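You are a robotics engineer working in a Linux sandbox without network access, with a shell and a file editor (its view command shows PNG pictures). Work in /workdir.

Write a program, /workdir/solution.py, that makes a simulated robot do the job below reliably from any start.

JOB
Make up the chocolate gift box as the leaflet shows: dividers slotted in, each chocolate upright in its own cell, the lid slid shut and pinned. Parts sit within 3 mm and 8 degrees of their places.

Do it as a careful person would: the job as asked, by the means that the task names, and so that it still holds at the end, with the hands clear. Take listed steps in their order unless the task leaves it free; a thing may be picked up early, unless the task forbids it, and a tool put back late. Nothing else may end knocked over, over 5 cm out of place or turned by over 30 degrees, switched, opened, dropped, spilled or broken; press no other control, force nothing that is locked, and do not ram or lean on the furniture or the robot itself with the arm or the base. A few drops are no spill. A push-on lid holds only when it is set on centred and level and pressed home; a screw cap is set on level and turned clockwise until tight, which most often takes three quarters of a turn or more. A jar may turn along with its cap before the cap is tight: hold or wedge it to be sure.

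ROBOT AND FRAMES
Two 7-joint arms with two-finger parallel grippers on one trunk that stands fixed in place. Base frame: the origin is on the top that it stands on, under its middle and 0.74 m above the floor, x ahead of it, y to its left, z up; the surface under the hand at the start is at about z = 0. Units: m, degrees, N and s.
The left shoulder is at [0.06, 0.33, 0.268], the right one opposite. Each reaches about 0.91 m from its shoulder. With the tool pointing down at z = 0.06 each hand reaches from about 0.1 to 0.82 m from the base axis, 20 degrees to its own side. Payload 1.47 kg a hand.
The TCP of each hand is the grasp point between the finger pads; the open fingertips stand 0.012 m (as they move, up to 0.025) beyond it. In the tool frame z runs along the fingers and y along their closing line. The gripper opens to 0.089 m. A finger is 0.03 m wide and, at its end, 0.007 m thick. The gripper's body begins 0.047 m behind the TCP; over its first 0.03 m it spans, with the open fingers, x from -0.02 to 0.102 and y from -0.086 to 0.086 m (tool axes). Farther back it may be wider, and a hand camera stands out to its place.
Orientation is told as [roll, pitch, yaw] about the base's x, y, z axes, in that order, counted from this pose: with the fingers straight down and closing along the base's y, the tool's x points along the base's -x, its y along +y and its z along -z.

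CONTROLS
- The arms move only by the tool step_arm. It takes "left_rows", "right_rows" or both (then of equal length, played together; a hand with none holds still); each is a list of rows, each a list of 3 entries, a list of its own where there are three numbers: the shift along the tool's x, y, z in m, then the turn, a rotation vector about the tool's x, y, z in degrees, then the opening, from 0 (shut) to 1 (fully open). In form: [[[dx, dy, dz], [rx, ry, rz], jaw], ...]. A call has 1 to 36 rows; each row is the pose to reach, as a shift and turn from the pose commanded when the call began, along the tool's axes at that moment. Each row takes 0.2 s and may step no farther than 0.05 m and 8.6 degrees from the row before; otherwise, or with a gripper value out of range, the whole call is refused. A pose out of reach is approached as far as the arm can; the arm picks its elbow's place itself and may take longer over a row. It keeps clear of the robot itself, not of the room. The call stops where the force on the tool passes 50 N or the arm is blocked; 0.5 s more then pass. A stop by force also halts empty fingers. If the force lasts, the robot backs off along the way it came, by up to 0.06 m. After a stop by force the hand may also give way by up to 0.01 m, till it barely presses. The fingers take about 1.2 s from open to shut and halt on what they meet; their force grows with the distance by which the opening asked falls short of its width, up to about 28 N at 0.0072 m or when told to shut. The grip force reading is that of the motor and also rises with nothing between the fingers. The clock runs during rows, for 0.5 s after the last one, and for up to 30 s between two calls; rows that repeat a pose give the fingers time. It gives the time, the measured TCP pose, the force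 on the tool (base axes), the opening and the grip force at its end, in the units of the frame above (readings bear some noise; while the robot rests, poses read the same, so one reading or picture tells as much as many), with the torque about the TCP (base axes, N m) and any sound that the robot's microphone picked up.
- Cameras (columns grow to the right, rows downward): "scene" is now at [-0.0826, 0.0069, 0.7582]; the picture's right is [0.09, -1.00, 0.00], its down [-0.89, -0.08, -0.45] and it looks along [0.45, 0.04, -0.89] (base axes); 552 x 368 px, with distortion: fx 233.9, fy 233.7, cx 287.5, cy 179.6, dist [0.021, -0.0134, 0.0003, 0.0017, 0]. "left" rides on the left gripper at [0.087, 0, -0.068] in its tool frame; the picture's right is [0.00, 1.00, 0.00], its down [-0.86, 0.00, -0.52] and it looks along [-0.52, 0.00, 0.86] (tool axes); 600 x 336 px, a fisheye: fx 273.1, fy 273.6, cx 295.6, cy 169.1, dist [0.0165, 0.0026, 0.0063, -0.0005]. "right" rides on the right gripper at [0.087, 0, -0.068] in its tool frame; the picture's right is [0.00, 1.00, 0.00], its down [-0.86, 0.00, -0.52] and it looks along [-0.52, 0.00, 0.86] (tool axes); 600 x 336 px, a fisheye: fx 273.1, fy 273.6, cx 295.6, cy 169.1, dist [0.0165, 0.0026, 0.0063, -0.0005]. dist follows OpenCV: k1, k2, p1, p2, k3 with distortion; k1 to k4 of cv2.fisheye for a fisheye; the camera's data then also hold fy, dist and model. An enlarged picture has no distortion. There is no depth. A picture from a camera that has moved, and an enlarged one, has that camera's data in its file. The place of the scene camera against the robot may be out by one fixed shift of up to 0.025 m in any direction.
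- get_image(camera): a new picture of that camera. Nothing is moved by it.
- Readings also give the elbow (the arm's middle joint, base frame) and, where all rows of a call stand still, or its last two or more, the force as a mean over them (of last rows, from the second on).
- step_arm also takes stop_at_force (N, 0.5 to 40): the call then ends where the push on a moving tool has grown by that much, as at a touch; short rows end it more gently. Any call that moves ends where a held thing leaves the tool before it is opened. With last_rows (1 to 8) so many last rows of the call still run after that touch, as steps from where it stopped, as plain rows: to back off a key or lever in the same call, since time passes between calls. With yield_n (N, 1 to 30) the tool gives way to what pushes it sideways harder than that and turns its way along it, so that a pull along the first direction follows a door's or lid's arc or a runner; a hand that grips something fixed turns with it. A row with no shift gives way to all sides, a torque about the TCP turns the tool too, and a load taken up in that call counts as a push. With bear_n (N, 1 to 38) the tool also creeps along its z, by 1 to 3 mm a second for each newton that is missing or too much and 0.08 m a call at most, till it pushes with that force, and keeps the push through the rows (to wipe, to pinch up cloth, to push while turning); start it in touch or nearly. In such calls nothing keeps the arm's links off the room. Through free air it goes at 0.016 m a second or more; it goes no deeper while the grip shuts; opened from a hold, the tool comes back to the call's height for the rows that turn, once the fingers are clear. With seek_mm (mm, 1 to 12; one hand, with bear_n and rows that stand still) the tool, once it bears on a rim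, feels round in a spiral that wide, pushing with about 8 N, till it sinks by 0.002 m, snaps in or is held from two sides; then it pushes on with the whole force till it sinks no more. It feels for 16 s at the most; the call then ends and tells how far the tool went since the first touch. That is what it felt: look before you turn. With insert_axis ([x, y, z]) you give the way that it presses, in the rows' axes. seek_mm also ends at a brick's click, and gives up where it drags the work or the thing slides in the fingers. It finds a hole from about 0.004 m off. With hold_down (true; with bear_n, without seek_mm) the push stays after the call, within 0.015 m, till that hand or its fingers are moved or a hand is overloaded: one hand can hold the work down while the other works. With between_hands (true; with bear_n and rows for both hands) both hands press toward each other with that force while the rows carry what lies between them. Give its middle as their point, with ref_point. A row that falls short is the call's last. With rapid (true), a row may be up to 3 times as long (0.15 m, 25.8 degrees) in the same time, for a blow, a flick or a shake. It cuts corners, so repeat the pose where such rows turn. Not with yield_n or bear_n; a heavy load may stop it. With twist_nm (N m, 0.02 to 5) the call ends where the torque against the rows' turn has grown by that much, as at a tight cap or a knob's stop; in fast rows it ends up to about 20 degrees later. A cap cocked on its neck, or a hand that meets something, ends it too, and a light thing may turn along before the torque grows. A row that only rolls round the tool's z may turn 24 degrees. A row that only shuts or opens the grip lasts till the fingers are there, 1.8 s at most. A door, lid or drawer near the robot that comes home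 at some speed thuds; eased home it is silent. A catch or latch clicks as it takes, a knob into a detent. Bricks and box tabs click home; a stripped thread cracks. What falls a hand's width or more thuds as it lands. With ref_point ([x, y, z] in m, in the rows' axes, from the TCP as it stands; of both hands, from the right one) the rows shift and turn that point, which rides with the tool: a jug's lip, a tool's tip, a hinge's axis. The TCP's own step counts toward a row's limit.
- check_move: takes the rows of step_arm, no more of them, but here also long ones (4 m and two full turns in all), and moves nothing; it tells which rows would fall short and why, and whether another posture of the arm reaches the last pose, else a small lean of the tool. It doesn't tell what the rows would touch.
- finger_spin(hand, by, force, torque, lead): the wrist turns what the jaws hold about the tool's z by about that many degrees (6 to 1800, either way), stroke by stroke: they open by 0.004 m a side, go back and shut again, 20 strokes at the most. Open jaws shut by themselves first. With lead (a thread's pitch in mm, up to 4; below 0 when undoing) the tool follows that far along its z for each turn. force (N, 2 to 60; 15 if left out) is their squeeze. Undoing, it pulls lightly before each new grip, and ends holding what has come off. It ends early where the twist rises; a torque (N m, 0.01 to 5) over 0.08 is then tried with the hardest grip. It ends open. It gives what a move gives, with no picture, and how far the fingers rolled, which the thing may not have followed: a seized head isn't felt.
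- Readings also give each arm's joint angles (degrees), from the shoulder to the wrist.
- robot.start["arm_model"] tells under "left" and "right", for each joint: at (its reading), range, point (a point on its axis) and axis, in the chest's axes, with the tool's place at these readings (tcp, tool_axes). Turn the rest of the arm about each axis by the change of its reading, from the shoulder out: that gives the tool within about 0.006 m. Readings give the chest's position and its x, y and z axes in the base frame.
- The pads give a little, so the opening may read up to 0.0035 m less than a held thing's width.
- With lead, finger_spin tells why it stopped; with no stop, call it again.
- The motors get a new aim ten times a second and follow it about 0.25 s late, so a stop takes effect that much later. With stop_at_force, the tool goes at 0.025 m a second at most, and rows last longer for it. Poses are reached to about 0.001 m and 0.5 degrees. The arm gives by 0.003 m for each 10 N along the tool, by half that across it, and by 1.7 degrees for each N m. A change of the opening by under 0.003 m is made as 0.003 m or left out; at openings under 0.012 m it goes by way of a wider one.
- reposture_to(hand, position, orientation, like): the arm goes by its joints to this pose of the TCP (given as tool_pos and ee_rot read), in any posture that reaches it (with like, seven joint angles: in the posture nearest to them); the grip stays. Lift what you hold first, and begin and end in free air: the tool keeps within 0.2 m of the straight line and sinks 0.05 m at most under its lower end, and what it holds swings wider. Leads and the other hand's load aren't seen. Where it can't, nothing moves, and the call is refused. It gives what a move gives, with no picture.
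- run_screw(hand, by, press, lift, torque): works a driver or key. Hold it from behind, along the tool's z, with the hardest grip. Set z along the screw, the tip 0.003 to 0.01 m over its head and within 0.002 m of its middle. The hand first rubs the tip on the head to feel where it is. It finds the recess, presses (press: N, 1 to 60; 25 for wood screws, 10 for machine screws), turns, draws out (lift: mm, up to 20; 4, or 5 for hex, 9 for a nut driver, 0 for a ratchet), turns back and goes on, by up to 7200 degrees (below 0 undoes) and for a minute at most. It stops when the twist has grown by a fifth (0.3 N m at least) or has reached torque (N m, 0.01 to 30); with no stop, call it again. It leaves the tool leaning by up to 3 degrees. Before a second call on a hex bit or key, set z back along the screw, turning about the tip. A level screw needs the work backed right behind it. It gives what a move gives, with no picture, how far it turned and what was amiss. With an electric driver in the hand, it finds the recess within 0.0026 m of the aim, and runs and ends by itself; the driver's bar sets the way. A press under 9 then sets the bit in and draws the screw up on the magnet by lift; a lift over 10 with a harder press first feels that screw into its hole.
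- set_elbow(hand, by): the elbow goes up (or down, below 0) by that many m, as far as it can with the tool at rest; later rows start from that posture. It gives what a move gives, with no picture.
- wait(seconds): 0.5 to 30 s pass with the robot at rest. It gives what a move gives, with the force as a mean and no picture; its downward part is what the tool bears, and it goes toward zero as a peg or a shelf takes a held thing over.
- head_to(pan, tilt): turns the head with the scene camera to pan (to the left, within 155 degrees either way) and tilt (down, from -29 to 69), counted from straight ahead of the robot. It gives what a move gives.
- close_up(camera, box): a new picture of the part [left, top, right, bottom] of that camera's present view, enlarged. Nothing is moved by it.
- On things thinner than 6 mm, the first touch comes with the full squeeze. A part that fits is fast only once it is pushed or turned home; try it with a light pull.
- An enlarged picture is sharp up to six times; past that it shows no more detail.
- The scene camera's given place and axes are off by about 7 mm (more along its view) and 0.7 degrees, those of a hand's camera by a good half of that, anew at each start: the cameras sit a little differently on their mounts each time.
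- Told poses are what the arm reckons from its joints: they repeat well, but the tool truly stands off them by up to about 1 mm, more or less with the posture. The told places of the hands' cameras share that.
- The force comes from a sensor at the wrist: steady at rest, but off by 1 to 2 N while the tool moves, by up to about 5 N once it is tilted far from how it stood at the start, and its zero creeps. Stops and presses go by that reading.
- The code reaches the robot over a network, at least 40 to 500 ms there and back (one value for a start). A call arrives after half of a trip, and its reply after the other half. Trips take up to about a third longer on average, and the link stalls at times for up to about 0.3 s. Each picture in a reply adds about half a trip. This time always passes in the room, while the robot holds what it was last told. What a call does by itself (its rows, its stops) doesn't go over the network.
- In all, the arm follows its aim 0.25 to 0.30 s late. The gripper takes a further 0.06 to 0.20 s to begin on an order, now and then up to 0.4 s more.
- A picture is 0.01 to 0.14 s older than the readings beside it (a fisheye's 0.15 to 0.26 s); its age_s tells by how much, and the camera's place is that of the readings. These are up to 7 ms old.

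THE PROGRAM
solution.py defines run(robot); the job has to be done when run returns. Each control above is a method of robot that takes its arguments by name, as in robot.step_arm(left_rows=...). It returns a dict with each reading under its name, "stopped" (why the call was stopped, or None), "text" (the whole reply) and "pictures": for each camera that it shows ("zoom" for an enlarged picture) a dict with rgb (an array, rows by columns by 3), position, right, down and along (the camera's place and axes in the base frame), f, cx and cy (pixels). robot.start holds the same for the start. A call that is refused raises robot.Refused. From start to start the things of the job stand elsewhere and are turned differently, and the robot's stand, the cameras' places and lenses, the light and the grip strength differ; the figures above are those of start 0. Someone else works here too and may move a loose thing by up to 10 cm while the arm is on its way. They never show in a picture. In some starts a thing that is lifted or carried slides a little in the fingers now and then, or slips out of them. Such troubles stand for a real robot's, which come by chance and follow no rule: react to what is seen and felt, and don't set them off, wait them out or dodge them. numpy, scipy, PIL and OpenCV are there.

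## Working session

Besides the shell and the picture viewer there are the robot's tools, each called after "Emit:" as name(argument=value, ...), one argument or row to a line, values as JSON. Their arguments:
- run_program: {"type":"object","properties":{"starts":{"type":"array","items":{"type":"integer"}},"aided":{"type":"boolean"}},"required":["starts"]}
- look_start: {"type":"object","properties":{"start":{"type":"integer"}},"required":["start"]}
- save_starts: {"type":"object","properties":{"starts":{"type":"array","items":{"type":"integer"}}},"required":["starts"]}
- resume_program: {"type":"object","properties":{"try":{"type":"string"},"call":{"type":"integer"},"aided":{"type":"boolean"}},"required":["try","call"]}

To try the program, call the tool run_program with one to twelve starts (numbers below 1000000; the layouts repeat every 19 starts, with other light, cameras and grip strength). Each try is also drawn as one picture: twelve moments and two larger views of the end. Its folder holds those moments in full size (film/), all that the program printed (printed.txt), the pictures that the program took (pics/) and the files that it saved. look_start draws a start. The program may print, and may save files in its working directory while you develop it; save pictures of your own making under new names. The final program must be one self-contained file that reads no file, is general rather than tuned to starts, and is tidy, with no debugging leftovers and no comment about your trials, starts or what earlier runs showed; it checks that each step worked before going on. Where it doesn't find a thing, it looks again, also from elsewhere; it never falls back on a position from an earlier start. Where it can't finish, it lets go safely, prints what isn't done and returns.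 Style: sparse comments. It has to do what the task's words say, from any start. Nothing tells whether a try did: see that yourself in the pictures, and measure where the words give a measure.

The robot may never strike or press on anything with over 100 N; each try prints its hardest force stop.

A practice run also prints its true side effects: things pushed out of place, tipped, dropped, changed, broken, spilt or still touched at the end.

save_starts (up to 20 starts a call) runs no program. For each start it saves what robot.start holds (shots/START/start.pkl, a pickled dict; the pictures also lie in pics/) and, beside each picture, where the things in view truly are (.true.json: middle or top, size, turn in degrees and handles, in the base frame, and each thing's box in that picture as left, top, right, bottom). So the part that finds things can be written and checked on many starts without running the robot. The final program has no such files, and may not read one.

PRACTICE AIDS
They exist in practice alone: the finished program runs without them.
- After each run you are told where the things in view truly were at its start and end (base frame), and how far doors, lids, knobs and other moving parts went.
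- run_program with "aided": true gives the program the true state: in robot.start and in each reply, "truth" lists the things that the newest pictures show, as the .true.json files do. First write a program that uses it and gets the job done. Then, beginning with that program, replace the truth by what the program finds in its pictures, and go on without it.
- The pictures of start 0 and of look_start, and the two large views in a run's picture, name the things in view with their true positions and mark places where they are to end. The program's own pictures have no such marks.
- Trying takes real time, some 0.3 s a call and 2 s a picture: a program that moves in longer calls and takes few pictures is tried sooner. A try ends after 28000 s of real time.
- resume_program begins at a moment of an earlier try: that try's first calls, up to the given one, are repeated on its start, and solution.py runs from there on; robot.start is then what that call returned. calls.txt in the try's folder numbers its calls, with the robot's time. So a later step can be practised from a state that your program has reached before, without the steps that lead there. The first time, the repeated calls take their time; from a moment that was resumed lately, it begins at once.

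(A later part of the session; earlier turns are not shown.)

```bash
cd /workdir && cat src/20_arm.py src/30_vision.py src/35_round.py
```

```text
# ---------------------------------------------------------------- arms

FULL_OPENING = 0.0888
# Balls that cover an arm, from the shoulder to the camera.
BALL_RADII = np.array([60, 60, 55, 52, 60, 65, 65, 48, 45, 50, 50, 45, 42, 40, 50, 70, 40, 25]) * MM
WHOLE_ARM, UPPER_ARM, FOREARM, LOWER_ARM = slice(0, 18), slice(0, 4), slice(4, 9), slice(4, 14)
WRIST_AND_HAND, CAMERA = slice(9, 18), slice(17, 18)


def tool_pose(reply, side):
    axes = Rotation.from_euler("xyz", reply[f"{side}_ee_rot"], degrees=True).as_matrix() @ tool_axes(0)
    return pose(reply[f"{side}_tool_pos"], axes)


def camera_pose(picture):
    axes = np.array([picture[name] for name in ("right", "down", "along")]).T
    return pose(picture["position"], rot(rotvec(axes)))


class Chain:
    """Kinematics of one arm, for many postures at once."""

    def __init__(self, start, side):
        model = start["arm_model"][side]
        chest = pose(start["chest position"], np.array(start["chest axes"]).T)
        self.at = np.array(model["at"])
        self.low, self.high = np.array(model["range"]).T
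        self.points = apply(chest, model["point"])
        self.axes = unit(np.array(model["axis"]) @ chest[:3, :3].T)
        self.tool = chest @ pose(model["tcp"], rot(rotvec(np.array(model["tool_axes"]).T)))
        self.camera = inv(tool_pose(start, side)) @ camera_pose(start["pictures"][side])
        self.shoulder = self.points[0]
        self.sense = np.sign(self.axes[0, 2])

    def forward(self, q):
        """Tool poses, and a point and the axis of each joint."""
        q = np.atleast_2d(q)
        T = np.tile(np.eye(4), (len(q), 1, 1))
        points, axes = [], []
        for point, axis, angle in zip(self.points, self.axes, (q - self.at).T):
            points.append(T[:, :3, :3] @ point + T[:, :3, 3])
            axes.append(T[:, :3, :3] @ axis)
            joint = np.tile(np.eye(4), (len(q), 1, 1))
            joint[:, :3, :3] = rot(angle[:, None] * axis)
            joint[:, :3, 3] = point - joint[:, :3, :3] @ point
            T = T @ joint
        return T @ self.tool, np.stack(points, 1), np.stack(axes, 1)

    def solve(self, goals, q, hold_swivel=False, rounds=8):
        """Postures near q for the goal poses, and whether they reach them."""
        goals = np.reshape(goals, (-1, 4, 4))
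        q = np.array(np.broadcast_to(q, (len(goals), 7)), float)
        for k in range(rounds + 1):
            T, points, axes = self.forward(q)
            turn = np.radians(rotvec(goals[:, :3, :3] @ T[:, :3, :3].transpose(0, 2, 1)))
            miss = np.c_[goals[:, :3, 3] - T[:, :3, 3], 0.3 * turn]
            if k == rounds or abs(miss).max() < 2e-5:
                break
            J = np.concatenate([np.cross(axes, T[:, None, :3, 3] - points), 0.3 * axes], 2)
            if hold_swivel:
                J[:, 2] = 0
            step = J @ np.linalg.solve(J.transpose(0, 2, 1) @ J + 1e-4 * np.eye(6), miss[..., None])
            step = np.degrees(step[..., 0])
            q += step / np.maximum(1, abs(step).max(1, keepdims=True) / 25)
        return q, norm(miss) < 0.5 * MM

    def posture(self, goals, swivel=0.0):
        """Elbow-up postures for the goal poses, with the third joint at swivel."""
        goals = np.reshape(goals, (-1, 4, 4))
        q = np.tile([0, 0, 0, 120, 0, 60, 0.0], (len(goals), 1))
        q[:, 2] = self.sense * np.asarray(swivel)
        q[:, 0] = self.sense * heading(goals[:, :3, 3] - 0.2 * goals[:, :3, 2] - self.shoulder) - q[:, 2]
        twist = Rotation.from_matrix(self.forward(q)[0][:, :3, :3].transpose(0, 2, 1) @ goals[:, :3, :3]).as_quat()
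        q[:, 6] = self.sense * np.degrees(2 * np.arctan2(twist[:, 2], twist[:, 3]))
        q, reached = self.solve(goals, q, hold_swivel=True, rounds=20)
        q[:, 4::2] = wrap(q[:, 4::2])
        return q, reached

    def balls(self, q):
        """Tool poses, and the middles of the balls that cover the arm."""
        T, points, axes = self.forward(q)
        shoulder, elbow, wrist = points[:, 1], points[:, 3], points[:, 4]
        _, side, up, out, fore, cuff, _ = self.sense * axes.swapaxes(0, 1)
        upper = [shoulder, shoulder + 0.06 * side, shoulder + 0.06 * side + 0.1 * up, shoulder + 0.19 * up]
        lower = [elbow, elbow - 0.1 * out, elbow - 0.1 * out + 0.07 * fore, wrist - 0.18 * fore,
                 wrist - 0.08 * fore - 0.05 * cuff, wrist - 0.05 * cuff, wrist]
        hand = [T[:, :3, 3] - back * T[:, :3, 2] for back in (0.245, 0.2, 0.155, 0.11, 0.06, 0.005)]
        return T, np.stack([*upper, *lower, *hand, T[:, :3, 3] + T[:, :3, :3] @ self.camera[:3, 3]], 1)

    def slack(self, q):
        """Degrees to the nearest joint limit; the elbow may fold nearly all the way."""
        return np.minimum(q - self.low, (self.high - q) * (1, 1, 1, 4, 1, 1, 1)).min(-1)


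class Hand:
    """One arm with its gripper and camera."""

    def __init__(self, robot, side):
        self.robot, self.side = robot, side
        self.chain = Chain(robot.start, side)
        # How far the camera and the joints truly stand from their told places.
        self.mount, self.offsets = np.eye(4), np.zeros(7)
        self.table_tint = None
        self.load = None
        self.read(robot.start)
        self.aim = self.T
        self.gap = self.opening
        self.trail = []

    def error(self, q):
        """What turns a told pose into the true one in this posture."""
        told, true = self.chain.forward([q, q + self.offsets])[0]
        return true @ inv(told)

    def read(self, reply):
        def value(name):
            return np.array(reply[f"{self.side}_{name}"], float)

        self.q = value("joint angles")
        self.T = self.error(self.q) @ tool_pose(reply, self.side)
        self.force, self.moment = value("wrist_force"), value("moment")
        self.opening, self.squeeze = float(value("opening")), float(value("grasp_force"))
        self.stopped = reply["stopped"]
        if self.load and ("left the tool" in (self.stopped or "") or self.opening < self.gap + 0.7 * MM):
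            name, self.load, self.aim = self.load.kind.name, None, self.T
            raise Setback(f"the {name} slipped out of the fingers")

    def move(self, *goals, step=0.04, turn=8.0, dwell=0, **options):
        """Straight moves through the goal poses; returns why they stopped, or None."""
        path = [self.aim]
        for goal in goals:
            path += between(path[-1], goal, step, turn)
        path = path[1:] + path[-1:] * dwell
        jaw = float(np.clip(self.gap / FULL_OPENING, 0, 1))
        for first in range(0, len(path), 36):
            part = path[first:first + 36]
            steps = (offset(self.aim, T) for T in part)
            rows = [[d[:3].tolist(), d[3:].tolist(), jaw] for d in steps]
            self.read(self.robot.step_arm(**{f"{self.side}_rows": rows}, **options))
            gave_way = "bear_n" in options or "yield_n" in options
            self.aim = self.T if self.stopped or gave_way else part[-1]
            if self.stopped:
                break
        return self.stopped

    def jaws(self, gap, dwell=1):
        self.gap = gap
        self.move(dwell=dwell)

    def rest(self, seconds=0.5):
        self.read(self.robot.wait(seconds=seconds))

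    def swing(self, goal, q):
        """A move by the joints to the goal pose, in posture q."""
        told = inv(self.error(q)) @ goal
        angles = Rotation.from_matrix(told[:3, :3] @ tool_axes(0).T).as_euler("xyz", degrees=True)
        self.read(self.robot.reposture_to(hand=self.side, position=told[:3, 3].tolist(),
                                          orientation=angles.tolist(), like=np.ravel(q).tolist()))
        self.aim = self.T if self.stopped else goal
        self.trail.append(q)
        return self.stopped

    def picture(self, direction=Z, spread=35.0):
        """An enlarged picture of all within spread degrees of a direction in the camera's axes."""
        lens = self.robot.start["pictures"][self.side]
        height, width = np.shape(lens["rgb"])[:2]
        middle = np.array([lens["cx"], lens["cy"]]) + lens["f"] * math.radians(angle_between(direction, Z)) * unit(direction[:2])
        half = np.array([max(50, lens["f"] * math.radians(spread)), 5])
        box = np.clip([middle - half, middle + half], 0, (width - 1, height - 1)).round().astype(int)
        return View(self, self.robot.close_up(camera=self.side, box=box.ravel().tolist())["pictures"]["zoom"])

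    def picture_of(self, target, radius):
        direction = apply(inv(self.T @ self.chain.camera @ self.mount), target)
        return self.picture(direction, math.degrees(math.atan2(radius, norm(direction))))
# ---------------------------------------------------------------- pictures

TABLE_TINT = np.array([-0.09, -0.12])


def sample(image, pixels):
    return cv2.remap(image, pixels.astype(np.float32), None, cv2.INTER_LINEAR, borderMode=cv2.BORDER_REPLICATE)


def raw_tones(image):
    red, green, blue = np.moveaxis(image, -1, 0)
    return np.stack([red - green, green - blue, green], -1)


def table_tint(views):
    """The tint of the table, the bluest large surface, as one camera shows it."""
    tones = np.concatenate([raw_tones(view.image[::4, ::4]).reshape(-1, 3) for view in views])
    tints = tones[tones[:, 2] > np.percentile(tones[:, 2], 20), :2]
    low, high = np.percentile(tints.sum(1), (10, 45))
    return np.median(tints[(tints.sum(1) > low) & (tints.sum(1) < high)], 0)


def coloured(tones, colours):
    values = heading(tones), norm(tones[..., :2]), tones[..., 2]
    return np.any([np.all([(v >= low) & (v <= high) for v, (low, high) in zip(values, COLOURS[name])], 0)
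                   for name in colours.split()], 0)


class View:
    """An enlarged picture from a hand's camera."""

    def __init__(self, hand, picture):
        self.hand, self.q = hand, hand.q
        fingers = hand_blocks(hand.opening) + [[-MM], [MM]]
        self.screens = [(hand.T, fingers[fingers[:, 0, 0] < 0.05])]
        self.told = camera_pose(picture)
        self.f, self.centre = picture["f"], np.array([picture["cx"], picture["cy"]])
        self.image = cv2.GaussianBlur(np.log(np.asarray(picture["rgb"], np.float32) + 4), (0, 0), 0.8)
        self.size = np.array(self.image.shape[1::-1])
        self.locate()

    def locate(self):
        self.T = self.hand.error(self.q) @ self.told @ self.hand.mount
        self.eye = self.T[:3, 3]
        return self.T

    def project(self, points):
        local = apply(inv(self.T), points)
        return local[..., :2] / np.maximum(local[..., 2:], MM) * self.f + self.centre

    def rays(self, pixels):
        flat = (pixels - self.centre) / self.f
        return unit(np.concatenate([flat, np.ones_like(flat[..., :1])], -1) @ self.T[:3, :3].T)

    def tones(self):
        """Red and yellow tint and lightness of each pixel; not a number where the hand is in the way."""
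        tones = raw_tones(self.image)
        tones[..., :2] += TABLE_TINT - self.hand.table_tint
        tones[(self.image.max(2) > math.log(253)) & (self.image.min(2) > math.log(225)), :2] = 0
        grid = np.stack(np.meshgrid(*[np.arange(2, n, 5.0) for n in self.size]), -1)
        seen = self.sees(self.eye + 0.2 * self.rays(grid.reshape(-1, 2))).reshape(grid.shape[:2])
        seen = cv2.resize(cv2.erode(np.uint8(seen), None), self.size, interpolation=cv2.INTER_NEAREST) > 0
        tones[~seen] = np.nan
        table = coloured(tones, "table")
        tones[..., 2] -= np.median(tones[table if table.mean() > 0.1 else seen, 2])
        return tones

    def sees(self, points, screens=()):
        """Which points are in the picture and not behind the hand or one of the screens (pose and blocks)."""
        pixels = self.project(points)
        seen = ((pixels > 4) & (pixels < self.size - 5)).all(1)
        for T, blocks in [*self.screens, *screens]:
            seen[seen] = ~blocked(apply(inv(T), points[seen]), apply(inv(T), self.eye), blocks)
        return seen

    def shows(self, colours, points):
        return coloured(sample(self.tones, self.project(points)[None])[0], colours)

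    def covered(self, things, margin):
        """The pixels that these things take up."""
        mask = np.zeros(self.image.shape[:2], np.uint8)
        for thing in things:
            width = max(1, round(2 * margin * self.f / norm(thing.T[:3, 3] - self.eye)))
            for hull in thing.shape.hulls:
                corners = np.minimum(apply(thing.T, hull), (np.inf, np.inf, 0.8 * self.eye[2]))
                if (apply(inv(self.T), corners)[:, 2] > 0.01).all():
                    outline = cv2.convexHull(np.int32(self.project(corners)))
                    cv2.polylines(cv2.fillConvexPoly(mask, outline, 1), [outline], True, 1, width)
        return mask > 0

    def nearest_edges(self, points, directions, reach):
        """For points on a model's edges: the planes of sight through the picture's edges nearby, in the camera's axes."""
        pixels = self.project(points)
        along = unit(self.project(points + 0.1 * MM * directions) - pixels)
        across = along[:, ::-1] * [-1, 1]
        radius = np.maximum(2, reach * self.f / norm(points - self.eye))[:, None]
        steps = np.arange(-math.ceil(radius.max()) - 2, radius.max() + 2.5, 0.5)
        line = pixels[:, None] + steps[:, None] * across[:, None]
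        profile = np.mean([sample(self.image, line + k * along[:, None]) for k in (-2, 0, 2)], 0)
        slope, steps = norm(profile[:, 2:] - profile[:, :-2]), steps[2:-2]
        before, here, after = slope[:, :-2], slope[:, 1:-1], slope[:, 2:]
        peak = (here >= before) & (here >= after) & (here > 0.03) & (abs(steps) <= radius)
        score = peak * np.minimum(here, 0.12) * np.exp(-(steps / radius) ** 2)
        at = np.arange(len(points)), score.argmax(1)
        fine = (before[at] - after[at]) / np.minimum(before[at] - 2 * here[at] + after[at], -1e-6)
        found = pixels + (steps[at[1]] + np.clip(fine / 4, -0.5, 0.5))[:, None] * across
        return unit(np.cross(self.rays(found), self.rays(found + along))) @ self.T[:3, :3], score[at] > 0


def fit_edges(views, shape, T, spread, reach=3 * MM, screens=()):
    """The pose near T that lays the shape's edges on those of the pictures, and the share of them that is found.

    spread is the doubt in T along and about its axes.
    """
    x = np.zeros(6)

    def placed(x):
        return nudged(T, x * spread)

    def misses(x):
        P = placed(x)
        return np.concatenate([(apply(inv(view.T) @ P, points) * normals).sum(1) for view, points, normals in matches])

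    for reach in np.geomspace(reach, 0.5 * MM, 7):
        P, matches, expected = placed(x), [], 0
        for view in views:
            points, directions = shape.edges(apply(inv(P), view.eye))
            seen = view.sees(apply(P, points), screens)
            if seen.any():
                normals, found = view.nearest_edges(apply(P, points[seen]), directions[seen] @ P[:3, :3].T, reach)
                matches.append((view, points[seen][found], normals[found]))
                expected += seen.sum()
        if not matches:
            return T, 0.0
        miss = misses(x)
        J = np.array([misses(x + 1e-3 * step) - miss for step in np.eye(len(x))]).T / 1e-3
        for _ in range(4):
            weight = 1 / (1 + (3 * miss / reach) ** 2) / (0.5 * MM) ** 2
            x = x - np.linalg.solve(J.T @ (J * weight[:, None]) + np.eye(len(x)), J.T @ (weight * miss) + x)
            miss = misses(x)
    return placed(x), float(np.sum(abs(miss) < 0.4 * MM) / expected)


class Mosaic:
    """A level plane at height z as it looks from above, pieced together from pictures."""

    def __init__(self, views, z, low, high, cell, without=()):
        self.cell = cell
        self.points = np.stack(np.meshgrid(*map(np.arange, low[:2], high[:2], [cell] * 2), [z], indexing="ij"), -1)[:, :, 0]
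        self.tones = np.full(self.points.shape, np.nan, np.float32)
        least = np.full(self.points.shape[:2], np.inf)
        for view in views:
            tones = np.where(view.covered(without, 4 * MM)[..., None], np.nan, view.tones)
            tones = sample(tones, view.project(self.points))
            grain = norm(self.points - view.eye) / view.f
            better = (grain < least) & np.isfinite(tones[..., 0])
            self.tones[better], least[better] = tones[better], grain[better]

    def erase(self, middle, radius):
        self.tones[norm((self.points - middle)[..., :2]) < radius] = np.nan

    def best_match(self, patches, yaws=(0,)):
        """The level pose at which the patches fit best, and how well (1 for a perfect patch)."""
        half = math.ceil(max(norm(abs(corners).max(0) + rim) for _, corners, rim, _ in patches) / self.cell)
        around = np.moveaxis(np.mgrid[-half:half + 1, -half:half + 1], 0, -1) * self.cell
        masks = {colours: np.float32(coloured(self.tones, colours)) for colours, *_ in patches}

        def area(local, low, high):
            return np.clip(np.minimum(local - low, high - local) / self.cell + 0.5, 0, 1).prod(-1)

        best = None, -np.inf
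        for yaw in yaws:
            local = around @ rot(yaw * Z)[:2, :2]
            kernels = dict.fromkeys(masks, 0)
            for colours, (low, high), rim, weight in patches:
                inside = area(local, low, high)
                ring = area(local, low - rim, high + rim) - inside
                kernels[colours] += weight * (inside / inside.sum() - ring / max(ring.sum(), 1))
            score = sum(cv2.filter2D(masks[name], -1, kernels[name], borderType=cv2.BORDER_CONSTANT) for name in masks)
            if score.max() > best[1]:
                best = flat_pose(*self.points.reshape(-1, 3)[score.argmax(), :2], yaw), score.max()
        return best
def spiral(count):
    """Directions spread evenly over the sphere."""
    z = np.linspace(1, -1, count)
    return np.array([math.sqrt(1 - h * h) * toward(137.508 * k) + h * Z for k, h in enumerate(z)])


DIRECTIONS = spiral(2500)
ROUND = (3 * MM, 3 * MM, 3 * MM, 8, 8, 0.01)


def outline(view, colours, middle, radius):
    """Lines of sight along the outline of the thing that is seen in the direction of middle."""
    tones = np.nan_to_num(view.tones[::2, ::2])
    pixels = np.stack(np.meshgrid(*[np.arange(0, n, 2) for n in view.size]), -1)
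    away = norm(np.cross(view.rays(pixels), middle - view.eye)) / radius
    alike, solid = coloured(tones, colours), ~coloured(tones, "table")
    labels = np.uint8(np.select([alike & (away < 0.6), alike & (away < 1.3) | solid & (away < 0.8), away < 1.8],
                                [cv2.GC_FGD, cv2.GC_PR_FGD, cv2.GC_PR_BGD], cv2.GC_BGD))
    if np.sum(labels == cv2.GC_FGD) < 30:
        return None
    image = np.uint8(np.clip(128 + np.dstack([120 * np.tanh(2.5 * tones[..., :2]), 50 * tones[..., 2]]), 0, 255))
    cv2.grabCut(image, labels, None, np.zeros((1, 65)), np.zeros((1, 65)), 4, cv2.GC_INIT_WITH_MASK)
    mask = cv2.morphologyEx(labels & 1, cv2.MORPH_OPEN, cv2.getStructuringElement(cv2.MORPH_ELLIPSE, (7, 7)))
    contours = cv2.findContours(mask, cv2.RETR_EXTERNAL, cv2.CHAIN_APPROX_NONE)[0]
    return view.rays(2.0 * max(contours, key=len)[:, 0]) if contours else None


def tangent_planes(view, rays, distance, screens):
    """Outward normals of the planes of sight that graze an outline where nothing stands in front of it."""
    sight = unit(rays.mean(0))
    around = rot(np.arange(0, 360, 5)[:, None] * sight) @ unit(np.cross(sight, view.T[:3, 0]))
    reach = rays / (rays @ sight)[:, None] @ around.T
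    beside = view.eye + distance * rays[reach.argmax(0)] + 1.2 * MM * around
    return unit(around - reach.max(0)[:, None] * sight)[view.sees(beside, screens)]


def fit_tangents(shape, normals, eyes, axes):
    """For each direction of a round shape's axis: its foot's place between the planes, and the share that it touches."""
    wanted = (normals * eyes).sum(1) - shape.extent(axes @ normals.T)
    weight = np.ones_like(wanted)
    for tolerance in np.geomspace(3 * MM, 0.35 * MM, 8):
        weighted = weight[:, None] * normals.T
        feet = np.linalg.solve(weighted @ normals + 1e-9 * np.eye(3), weighted @ wanted[..., None])[..., 0]
        weight = 1 / (1 + ((feet @ normals.T - wanted) / tolerance) ** 2)
    return feet, weight.mean(1)


def pin_guesses(views, middles):
    """For each direction of the pin's axis: its head's place, and how much the pictures show a shaft there."""
    across = [np.eye(3) - np.outer(*[unit(middle - view.eye)] * 2) for view, middle in zip(views, middles)]
    head = np.linalg.solve(sum(across), sum(a @ view.eye for a, view in zip(across, views)))
    shaft = head - DIRECTIONS[:, None] * np.linspace(0.015, 0.036, 8)[:, None]
    scores = 0
    for view in views:
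        slope = cv2.morphologyEx(view.image, cv2.MORPH_GRADIENT, np.ones((9, 9))).max(2)
        side = 2.35 * MM * unit(np.cross(DIRECTIONS, head - view.eye))[:, None]
        edged = sum(np.minimum(sample(slope, view.project(shaft + sign * side)), 0.25) for sign in (-1, 1))
        scores += ((0.3 + edged) * coloured(sample(view.tones, view.project(shaft)), "tan wood cream")).mean(1)
    return np.tile(head, (len(DIRECTIONS), 1)), scores / len(views) / 2


def outline_near(view, kind, near, radius=0.035):
    T, score = Mosaic([view], near[2], near - radius, near + radius, MM).best_match(kind.patches)
    rays = outline(view, kind.colours, T[:3, 3] + near[2] * Z, kind.shape.radius) if score > 0.2 else None
    if rays is None:
        raise Setback(f"the {kind.name} is not where it was")
    return rays


def fit_round(views, outlines, kind, near, screens):
    """The pose of a chocolate or the pin, the share of its edges that is found, and its lead over other poses."""
    if kind is PIN:
        places, scores = pin_guesses(views, [view.eye + rays.mean(0) for view, rays in zip(views, outlines)])
    else:
        normals = [tangent_planes(view, rays, norm(near - view.eye), screens) for view, rays in zip(views, outlines)]
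        eyes = np.repeat([view.eye for view in views], [len(n) for n in normals], 0)
        places, scores = fit_tangents(kind.shape, np.concatenate(normals), eyes, DIRECTIONS)
    picks = [0]
    for _ in range(5):
        picks.append(np.where((DIRECTIONS @ DIRECTIONS[picks].T).max(1) < (0.997 if kind is PIN else 0.95), scores, 0).argmax())
    fits = []
    for k in picks:
        T, share = fit_edges(views, kind.shape, pose(places[k], upright_along(DIRECTIONS[k])), ROUND, 2 * MM, screens)
        fits.append((share + scores[(DIRECTIONS @ T[:3, 2]) > 0.995].max(), share, T))
    best, share, T = max(fits, key=lambda fit: fit[0])
    return T, share, best - max([score for score, _, other in fits if angle_between(other[:3, 2], T[:3, 2]) > 20], default=0)
```

```bash
cd /workdir && cat src/40_plan.py src/50_find.py
```

```text
# ---------------------------------------------------------------- moving about

ALL_ROUND = unit([v for v in itertools.product((-1, 0, 1), (-1, 0, 1), (-1, 0)) if any(v)])
TUCKED = np.array([0, -35, 0, 132, 0, 83, 0.0])


class Room:
    """What is known to stand where, as a map of heights with a cell for each mm."""

    CORNER, CELLS = np.array([-0.6, -1.3]), (1700, 2600)

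    def __init__(self, hands):
        self.fixtures = [Thing(MAST, pose())]
        self.fixtures += [Thing(kind, pose(hand.chain.shoulder * (1, 1, 0))) for hand in hands for kind in (ARM_BASE, ARM_FOOT)]
        self.things = []
        self.low, self.high = np.array([-0.06, -1.0]), np.array([0.95, 1.0])
        self.maps = {}

    def all(self, *kinds):
        return [thing for thing in self.things if thing.kind in kinds]

    def cells(self, points):
        return np.clip(np.round((points[..., :2] - self.CORNER) / MM), 0, np.subtract(self.CELLS, 1)).astype(np.int32)

    def heights(self, margin, without):
        things = [thing for thing in self.fixtures + self.things if thing not in without]
        key = margin, self.low.tobytes(), self.high.tobytes(), *(thing.T.tobytes() for thing in things)
        if key not in self.maps:
            # Walls to the right of the table and behind it; what has not been seen may be tall.
            heights = np.full(self.CELLS, 0 if self.things else 270, np.int16)
            (_, right), (far, left) = self.cells(self.low), self.cells(self.high)
            heights[:, left + 30:] = 270
            heights[:, :right] = heights[far:] = 2000
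            hulls = [apply(thing.T, hull) for thing in things for hull in thing.shape.hulls]
            for hull in sorted(hulls, key=lambda hull: hull[:, 2].max()):
                outline, top = cv2.convexHull(self.cells(hull)[:, ::-1].copy()), round(hull[:, 2].max() / MM)
                cv2.polylines(cv2.fillConvexPoly(heights, outline, top), [outline], True, top, max(1, round(2 * margin / MM)))
            self.maps = dict([*self.maps.items()][-7:] + [(key, heights)])
        return self.maps[key]

    def headroom(self, points, margin=0.0, without=()):
        """How far each point is above whatever stands within margin of it."""
        cells = self.cells(points)
        return points[..., 2] - self.heights(margin, without)[cells[..., 0], cells[..., 1]] * MM


def carried(poses, points):
    """The points of the tool's frame at each of the tool poses."""
    return points @ poses[:, :3, :3].transpose(0, 2, 1) + poses[:, None, :3, 3]


def raised(poses, by):
    """Tool poses moved upward in the plane between the fingers."""
    poses = np.array(poses)
    across = poses[..., :3, 1]
    poses[..., :3, 3] += by * unit(Z - across[..., 2:] * across)
    return poses


class Mover:
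    """Moves one arm at a time, clear of the room and of the other arm."""

    def __init__(self, robot):
        self.robot = robot
        self.hands = self.right, self.left = Hand(robot, "right"), Hand(robot, "left")
        self.room = Room(self.hands)

    def other(self, hand):
        return self.left if hand is self.right else self.right

    def hands_for(self, point):
        """Both hands, first the one that works more easily at this point."""
        def effort(hand):
            past_mast = norm(np.linspace(hand.chain.shoulder, point)[:, :2]).min() < min(0.13, norm(point[:2]) - 0.01)
            return abs(norm((point - hand.chain.shoulder)[:2]) - 0.35) + 0.15 * past_mast

        return sorted(self.hands, key=effort)

    def hand_clear(self, poses, gap, margin=12 * MM, above=12 * MM, without=()):
        fingers, body = hand_points(round(gap, 3))
        clear = self.room.headroom(carried(poses, fingers), margin, without).min(1) > above
        clear[clear] = self.room.headroom(carried(poses[clear], body), max(margin, 6 * MM), without).min(1) > max(above, 5 * MM)
        return clear

    def arm_clear(self, hand, q, other_q, margin=15 * MM):
        T, balls = hand.chain.balls(q)
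        skin = balls[:, LOWER_ARM, None] + (BALL_RADII[LOWER_ARM, None, None] + margin) * ALL_ROUND
        clear = self.room.headroom(skin).min((1, 2)) > 0
        others = self.other(hand).chain.balls(other_q)[1]
        for a, b, theirs in ((WHOLE_ARM, WHOLE_ARM, others), (WRIST_AND_HAND, UPPER_ARM, balls), (CAMERA, FOREARM, balls)):
            gaps = norm(balls[:, a, None] - theirs[:, None, b]) - BALL_RADII[a, None] - BALL_RADII[b]
            clear &= gaps.min((1, 2)) > margin
        return clear

    def postures(self, hand, poses, other_q=None):
        """For each tool pose a posture with the arm clear, or NaN."""
        other_q = self.parking(self.other(hand)) if other_q is None else other_q
        postures = np.full((len(poses), 7), np.nan)
        for swivel in (0, 30, -30, 60, -60):
            todo = np.flatnonzero(np.isnan(postures[:, 0]))
            if len(todo):
                q, good = hand.chain.posture(poses[todo], swivel)
                good &= (hand.chain.slack(q) > 8) & (abs(q[:, 5]) > 12) & (q[:, 3] > 35) & self.arm_clear(hand, q, other_q)
                postures[todo[good]] = q[good]
        return postures

    def parking(self, hand):
        """The folded posture that is turned farthest out of the way."""
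        q = np.tile(TUCKED, (10, 1))
        q[:, 0] = np.arange(-80, 20, 10)
        balls = hand.chain.balls(q)[1][:, LOWER_ARM.start:]
        free = (balls[..., 1] - BALL_RADII[LOWER_ARM.start:]).min(1) > self.room.low[1] + 0.045
        return q[free.argmax() if free.any() else -1]

    def way_clear(self, hand, a, b):
        count = max(2, math.ceil(abs(b - a).max() / 2.5))
        q = a + np.linspace(0, 1, count + 1)[1:-1, None] * (b - a)
        T = hand.chain.forward(q)[0]
        clear = self.arm_clear(hand, q, self.other(hand).q, 7 * MM)
        clear[:3] = True
        start, end = hand.chain.forward([a, b])[0][:, :3, 3]
        clear &= norm(T[:, None, :3, 3] - np.linspace(start, end)).min(1) < 0.17
        clear &= T[:, 2, 3] > min(start[2], end[2]) - 0.04
        clear &= self.hand_clear(T, hand.gap, 6 * MM, 8 * MM)
        if hand.load:
            clear &= self.room.headroom(carried(T @ hand.load.T, hand.load.shape.points), 6 * MM).min(1) > 8 * MM
        return clear.all()

    def route(self, hand, q, refused):
        """Postures by way of which the arm gets to q, or None."""
        def stages(q):
            lifted, reached = hand.chain.solve([shifted(hand.chain.forward(q)[0][0], up * Z) for up in (0.06, 0.16)], q)
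            tucked = np.r_[q[0] + q[2], TUCKED[1:6], q[6]]
            return [*lifted[reached & (hand.chain.slack(lifted) > 3)], tucked]

        back = hand.trail[-2:-4:-1] if refused else []
        out, into = stages(hand.q), stages(q)[::-1]
        stops = [stop for stop in (*back, *out, (out[-1] + into[0]) / 2, *into) if all(norm(stop - other) > 2 for other in refused)]
        stops = [hand.q, *stops, q]
        clear = functools.cache(lambda i, j: self.way_clear(hand, stops[i], stops[j]))
        for count in range(6):
            for via in itertools.combinations(range(1, len(stops) - 1), count):
                if all(clear(i, j) for i, j in itertools.pairwise((0, *via, len(stops) - 1))):
                    return [stops[k] for k in via] + [q]
        return None

    def follow(self, hand, goal, q):
        """Takes the hand through free air to the goal; tells whether it got there."""
        refused = []
        while len(refused) < 5 and (route := self.route(hand, q, refused)):
            try:
                for stop in route:
                    if hand.swing(goal if stop is q else hand.chain.forward(stop)[0][0], stop):
                        raise Setback(f"the {hand.side} arm was stopped on its way")
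                return norm(offset(goal, hand.T)[:3]) < 5 * MM
            except self.robot.Refused:
                if stop is q:
                    break
                refused.append(stop)
        return False

    def park(self, hand):
        q = self.parking(hand)
        if abs(hand.q - q)[[1, 3, 5]].max() > 8 or abs((hand.q - q)[[0, 2]].sum()) > 8:
            q[6] = np.clip(hand.q[6], -150, 150)
            self.follow(hand, hand.chain.forward(q)[0][0], q)

    def reach(self, hand, poses, costs=0.0, above=0.0, gap=None):
        """Takes the hand to the cheapest and nearest of the poses, or that far above it; returns its number."""
        poses, costs, gap = np.array(poses), costs + np.zeros(len(poses)), hand.gap if gap is None else gap
        order = np.argsort(costs, kind="stable")[:np.isfinite(costs).sum()]
        tries = itertools.count()
        for batch in np.split(order, range(200, len(order), 200)):
            batch = batch[self.hand_clear(raised(poses[batch], above), gap, 7 * MM, 9 * MM)]
            postures = self.postures(hand, poses[batch])
            efforts = costs[batch] + (abs(postures - hand.q) * (1, 1, 1, 1, 1, 1, 0.5)).max(1) / 90 + abs(postures[:, 2]) / 60
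            for k in np.argsort(efforts)[:np.isfinite(efforts).sum()]:
                goal = raised(poses[batch[k]], above)
                q, reached = hand.chain.solve(goal, postures[k])
                if reached[0] and hand.chain.slack(q[0]) > 4 and next(tries) < 10:
                    self.park(self.other(hand))
                    if gap != hand.gap:
                        hand.jaws(gap)
                    if self.follow(hand, goal, q[0]):
                        return batch[k]
        raise NoWay(f"the {hand.side} hand finds no free way")

    def look(self, hand, target, radius, distance, slants=(0,), cost=lambda eye, side: 0):
        """A picture of all within radius of the target, at one of the slants from the vertical."""
        poses, costs = [], []
        upright = angle_between(hand.chain.camera[:3, 2], Z)
        for (rank, slant), side, extra in itertools.product(enumerate(slants), range(0, 360, 15), (0, 0.05)):
            camera = pose(axes=tool_axes(side + 180, upright - slant)) @ hand.chain.camera
            camera[:3, 3] = target - (distance + extra) * camera[:3, 2]
            poses.append(camera @ inv(hand.chain.camera))
            costs.append(rank + 20 * extra + cost(camera[:3, 3], side))
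        self.reach(hand, poses, np.array(costs), gap=None if hand.load else FULL_OPENING)
        hand.rest()
        return hand.picture_of(target, radius)
# ---------------------------------------------------------------- finding things

ON_TABLE = (0.01, 0.01, 0.7 * MM, 0.2, 0.2, 3)
ANYHOW = (0.01, 0.01, 0.01, 0.5, 0.5, 3)


def kind_at(views, middle):
    """Which chocolate, if not the pin, the pictures show at a place."""
    ball = middle + 14 * MM * DIRECTIONS[::10]
    near = [view for view in views if view.sees(ball).mean() > 0.8] or views

    def share(colours):
        return max(view.shows(colours, ball).mean() for view in near)

    signs = {MOSS: share("green"), TOADSTOOL: 2 * share("red"), ACORN: 50 * share("gold"),
             STUMP: share("bark brown wood"), SNOWDROP: 0.15}
    kind = max(signs, key=signs.get)
    return PIN if kind is TOADSTOOL and share("red") < 0.35 else kind


def screens_of(things):
    return [(thing.T, thing.shape.blocks) for thing in things]


class Finder(Mover):
    """Finds the things with the hands' cameras."""

    def __init__(self, robot):
        super().__init__(robot)
        self.box = None
        self.surveys = 0

    def overview(self, hand, x, y, side, spread):
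        self.look_from_above(hand, x, y, side)
        return hand.picture(np.array([0, -0.13, 1]), spread)

    def look_from_above(self, hand, x, y, side):
        upright = angle_between(hand.chain.camera[:3, 2], Z)
        poses = []
        for dx, turn in itertools.product((0, 0.04, -0.04, 0.08), (0, 20, -20, 180)):
            camera = pose(axes=tool_axes(side + turn + 180, upright)) @ hand.chain.camera
            camera[:3, 3] = x + dx, y, 0.46
            poses.append(camera @ inv(hand.chain.camera))
        self.reach(hand, poses, 2.0 * np.arange(len(poses)))
        hand.rest()

    def find_table(self):
        """Finds the table's edges and colour, each arm keeping to its own side."""
        views = []
        for hand in self.hands:
            hand.move(shifted(hand.aim, max(0.0, 0.34 - hand.aim[2, 3]) * Z))
        for hand in self.hands:
            goal = pose(hand.chain.shoulder + (0.34, 0, 0.09), tool_axes(180, 15))
            if not self.follow(hand, goal, hand.chain.posture(goal)[0][0]):
                raise Setback("the arms cannot get to look at the table")
            hand.rest()
            hand.table_tint = table_tint([hand.picture(Z, 35)])
            views.append(hand.picture(np.array([0, -0.2, 1]), 55))
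        mosaic = Mosaic(views, 0, self.room.low, self.room.high, 5 * MM)
        table = np.float32(coloured(mosaic.tones, "table"))
        _, labels, stats, _ = cv2.connectedComponentsWithStats(np.uint8(cv2.blur(table, (7, 7)) > 0.5))
        large = 1 + np.flatnonzero(stats[1:, cv2.CC_STAT_AREA] > 0.15 * stats[1:, cv2.CC_STAT_AREA].max())
        low, high = np.percentile(mosaic.points[np.isin(labels, large), :2], (0.2, 99.8), axis=0)
        self.room.low, self.room.high = np.array([self.room.low[0], low[1]]), high

    def spot(self, views, kind, yaws=(0,), near=None, without=()):
        """The thing of this kind that the pictures show best, and how well it matches."""
        low, high = (self.room.low, self.room.high) if near is None else (near[:2] - 0.25, near[:2] + 0.25)
        T, _ = Mosaic(views, kind.z, low, high, 4 * MM, without).best_match(kind.patches, yaws)
        size = norm(kind.shape.points[:, :2]).max() + 0.03
        mosaic = Mosaic(views, kind.z, T[:2, 3] - size, T[:2, 3] + size, size / 130, without)
        T, score = mosaic.best_match(kind.patches, heading(T[:3, 0]) + np.arange(-3, 4) if len(yaws) > 1 else yaws)
        return Thing(kind, T), score

    def box_in(self, view, near, spread=ON_TABLE):
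        """The box's pose from one picture taken from above."""
        box, score = self.spot([view], BOX, range(0, 180, 5), near)
        fits = [fit_edges([view], BOX.shape, box.T @ flat_pose(0, 0, turn), spread) for turn in (0, 90, 180, 270)]
        T, share = max(fits, key=lambda fit: fit[1])
        note("box_in", round(score, 2), [round(f[1], 2) for f in fits])
        if score < 0.5 or share < 0.3:
            raise Setback("the box is not where it was")
        return T

    def calibrate(self, hand):
        """Finds the errors of the hand's camera mount and joints, from pictures of the box from all sides."""
        doubt = np.r_[[4 * MM] * 3, [0.3] * 3, [0.15] * 7, 0.02, 0.02, 5]
        noise = np.array([0.15 * MM, 0.15 * MM, 0.25 * MM, 0.06, 0.06, 0.04])
        sightings = []

        def adopt(x):
            mount, hand.offsets, box = np.split(x * doubt, (6, 13))
            hand.mount = nudged(np.eye(4), mount)
            return flat_pose(*self.box.T[:2, 3] + box[:2], heading(self.box.T[:3, 0]) + box[2])

        def misses(x):
            box = adopt(x)
            return np.concatenate([x, *(offset(box, view.locate() @ seen) / noise for view, seen in sightings)])

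        for radius, distance, slants in ((0.135, 0.3, (0, 12)), (0.11, 0.22, (38, 28))):
            sides = []
            for _ in range(3):
                view = self.look(hand, self.box.middle, radius, distance, slants,
                                 lambda _, side: sum(max(0, 110 - abs(wrap(side - other))) for other in sides) / 10)
                sides.append(heading(hand.T[:3, 0]))
                if len(sightings) < 3:
                    self.box.T = self.box_in(view, self.box.middle, ANYHOW)
                T, _ = fit_edges([view], BOX.shape, fit_edges([view], BOX.shape, self.box.T, ANYHOW)[0], ANYHOW, 1.5 * MM)
                sightings.append((view, inv(view.T) @ T))
            fit = least_squares(misses, np.zeros(16), method="lm")
            self.box.T = adopt(fit.x)
        hand.rest()
        hand.aim = hand.T
        note("cal", hand.side, mm(hand.mount), hand.offsets, mm(self.box.T)[[0, 1, 5]], "worst %.1f" % abs(fit.fun[16:]).max())
        if abs(fit.fun[16:]).max() > 5:
            raise Setback(f"the {hand.side} camera's pictures of the box disagree")

    def survey(self):
        """Looks over the whole table, each time from other places."""
        room = self.room
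        dx, dy = ((0, 0), (0.06, 0.06), (-0.05, -0.05))[self.surveys % 3]
        self.surveys += 1
        ys = np.linspace(room.low[1] + 0.25, room.high[1] - 0.25, 4) + dy
        x = np.clip(room.high[0] - 0.44, 0.24, 0.32) + dx
        self.views = [self.overview(hand, x, ys[k], -90 * hand.chain.sense, 37)
                      for hand, k in ((self.right, 0), (self.right, 1), (self.left, 3), (self.left, 2))]
        self.take_stock()

    def take_stock(self):
        """Notes what the survey's pictures show."""
        room, views, things = self.room, self.views, []
        searches = {BOX: range(0, 180, 5), LEAFLET: range(-60, 61, 3), RACK: range(0, 180, 5), LID: range(0, 360, 4),
                    SLAB: range(0, 90, 5), HOLDER: (0,)}
        for kind, yaws in searches.items():
            thing, score = self.spot(views, kind, yaws, without=[t for t in things if t.kind is not LID])
            note(kind.name, round(score, 2), mm(thing.T)[[0, 1, 5]])
            if score > 0.45 * sum(patch[3] for patch in kind.patches):
                things.append(thing)
            elif kind is BOX:
                raise Setback("the box is nowhere to be seen")
        things += [Thing(RACK_FULL, t.T) for t in things if t.kind is RACK]
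        gaudy = [t for t in things if t.kind in (BOX, LEAFLET)] + room.fixtures
        wooden = [t for t in things if t.kind in (RACK_FULL, HOLDER)] + [Thing(BAR, t.T) for t in things if t.kind is LID]
        shiny = [t for t in things if t.kind in (LID, SLAB)]
        for colours, least, without in (("green red gold", 0.2, gaudy), ("gold brown bark wood tan cream", 0.42, gaudy + wooden),
                                        ("pale cream", 0.5, gaudy + wooden + shiny)):
            mosaic = Mosaic(views, 16 * MM, room.low + (0.05 * ("pale" in colours), 0.01), room.high - 0.02, 2 * MM, without)
            for _ in range(12):
                for thing in things:
                    mosaic.erase(thing.T[:3, 3], (thing.kind in SMALL) * 20 * MM)
                T, score = mosaic.best_match([patch(colours, (-11, 11), (-11, 11), 14)])
                if score < least:
                    break
                middle = T[:3, 3] + 16 * MM * Z
                things.append(Thing(kind_at(views, middle), pose(middle)))
                note(things[-1].kind.name, round(score, 2), mm(T)[[0, 1]])
        room.things, self.box = things, things[0]

    def screens(self, thing):
        return screens_of(other for other in self.room.things + self.room.fixtures if other is not thing)

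    def inspect(self, hand, thing, slants=(55, 45, 30, 15)):
        """Finds the pose of a chocolate or the pin from close pictures, taken from different sides."""
        middle, views, outlines = thing.T[:3, 3], [], []
        steps = np.arange(0.02, 0.15, 0.008)[:, None]

        def cost(eye, side):
            sight = unit(eye - middle)
            hidden = self.room.headroom(middle - 0.01 * Z + steps * sight, 12 * MM, [thing]).min() < 0
            behind = np.maximum(middle + 0.029 * Z - steps[:5] * sight, (-9, -9, 0.013))
            cluttered = self.room.headroom(behind, 12 * MM, [thing]).min() < 0
            return 6 * hidden + 2 * cluttered + sum(max(0, 55 - angle_between(sight, view.eye - middle)) / 3 for view in views)

        while len(views) < 4:
            views.append(self.look(hand, middle, 0.05, 0.21, slants, cost))
            outlines.append(outline_near(views[-1], thing.kind, middle))
            if len(views) > 1:
                T, share, lead = fit_round(views, outlines, thing.kind, middle, self.screens(thing))
                note("inspect", thing.kind.name, mm(T)[:3], "tilt %.0f share %.2f lead %.2f" % (angle_between(T[:3, 2], Z), share, lead))
                if share > 0.55 and lead > 0.4 - 0.09 * len(views):
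                    thing.T = T
                    return
        raise Setback(f"the pictures of the {thing.kind.name} disagree")
```

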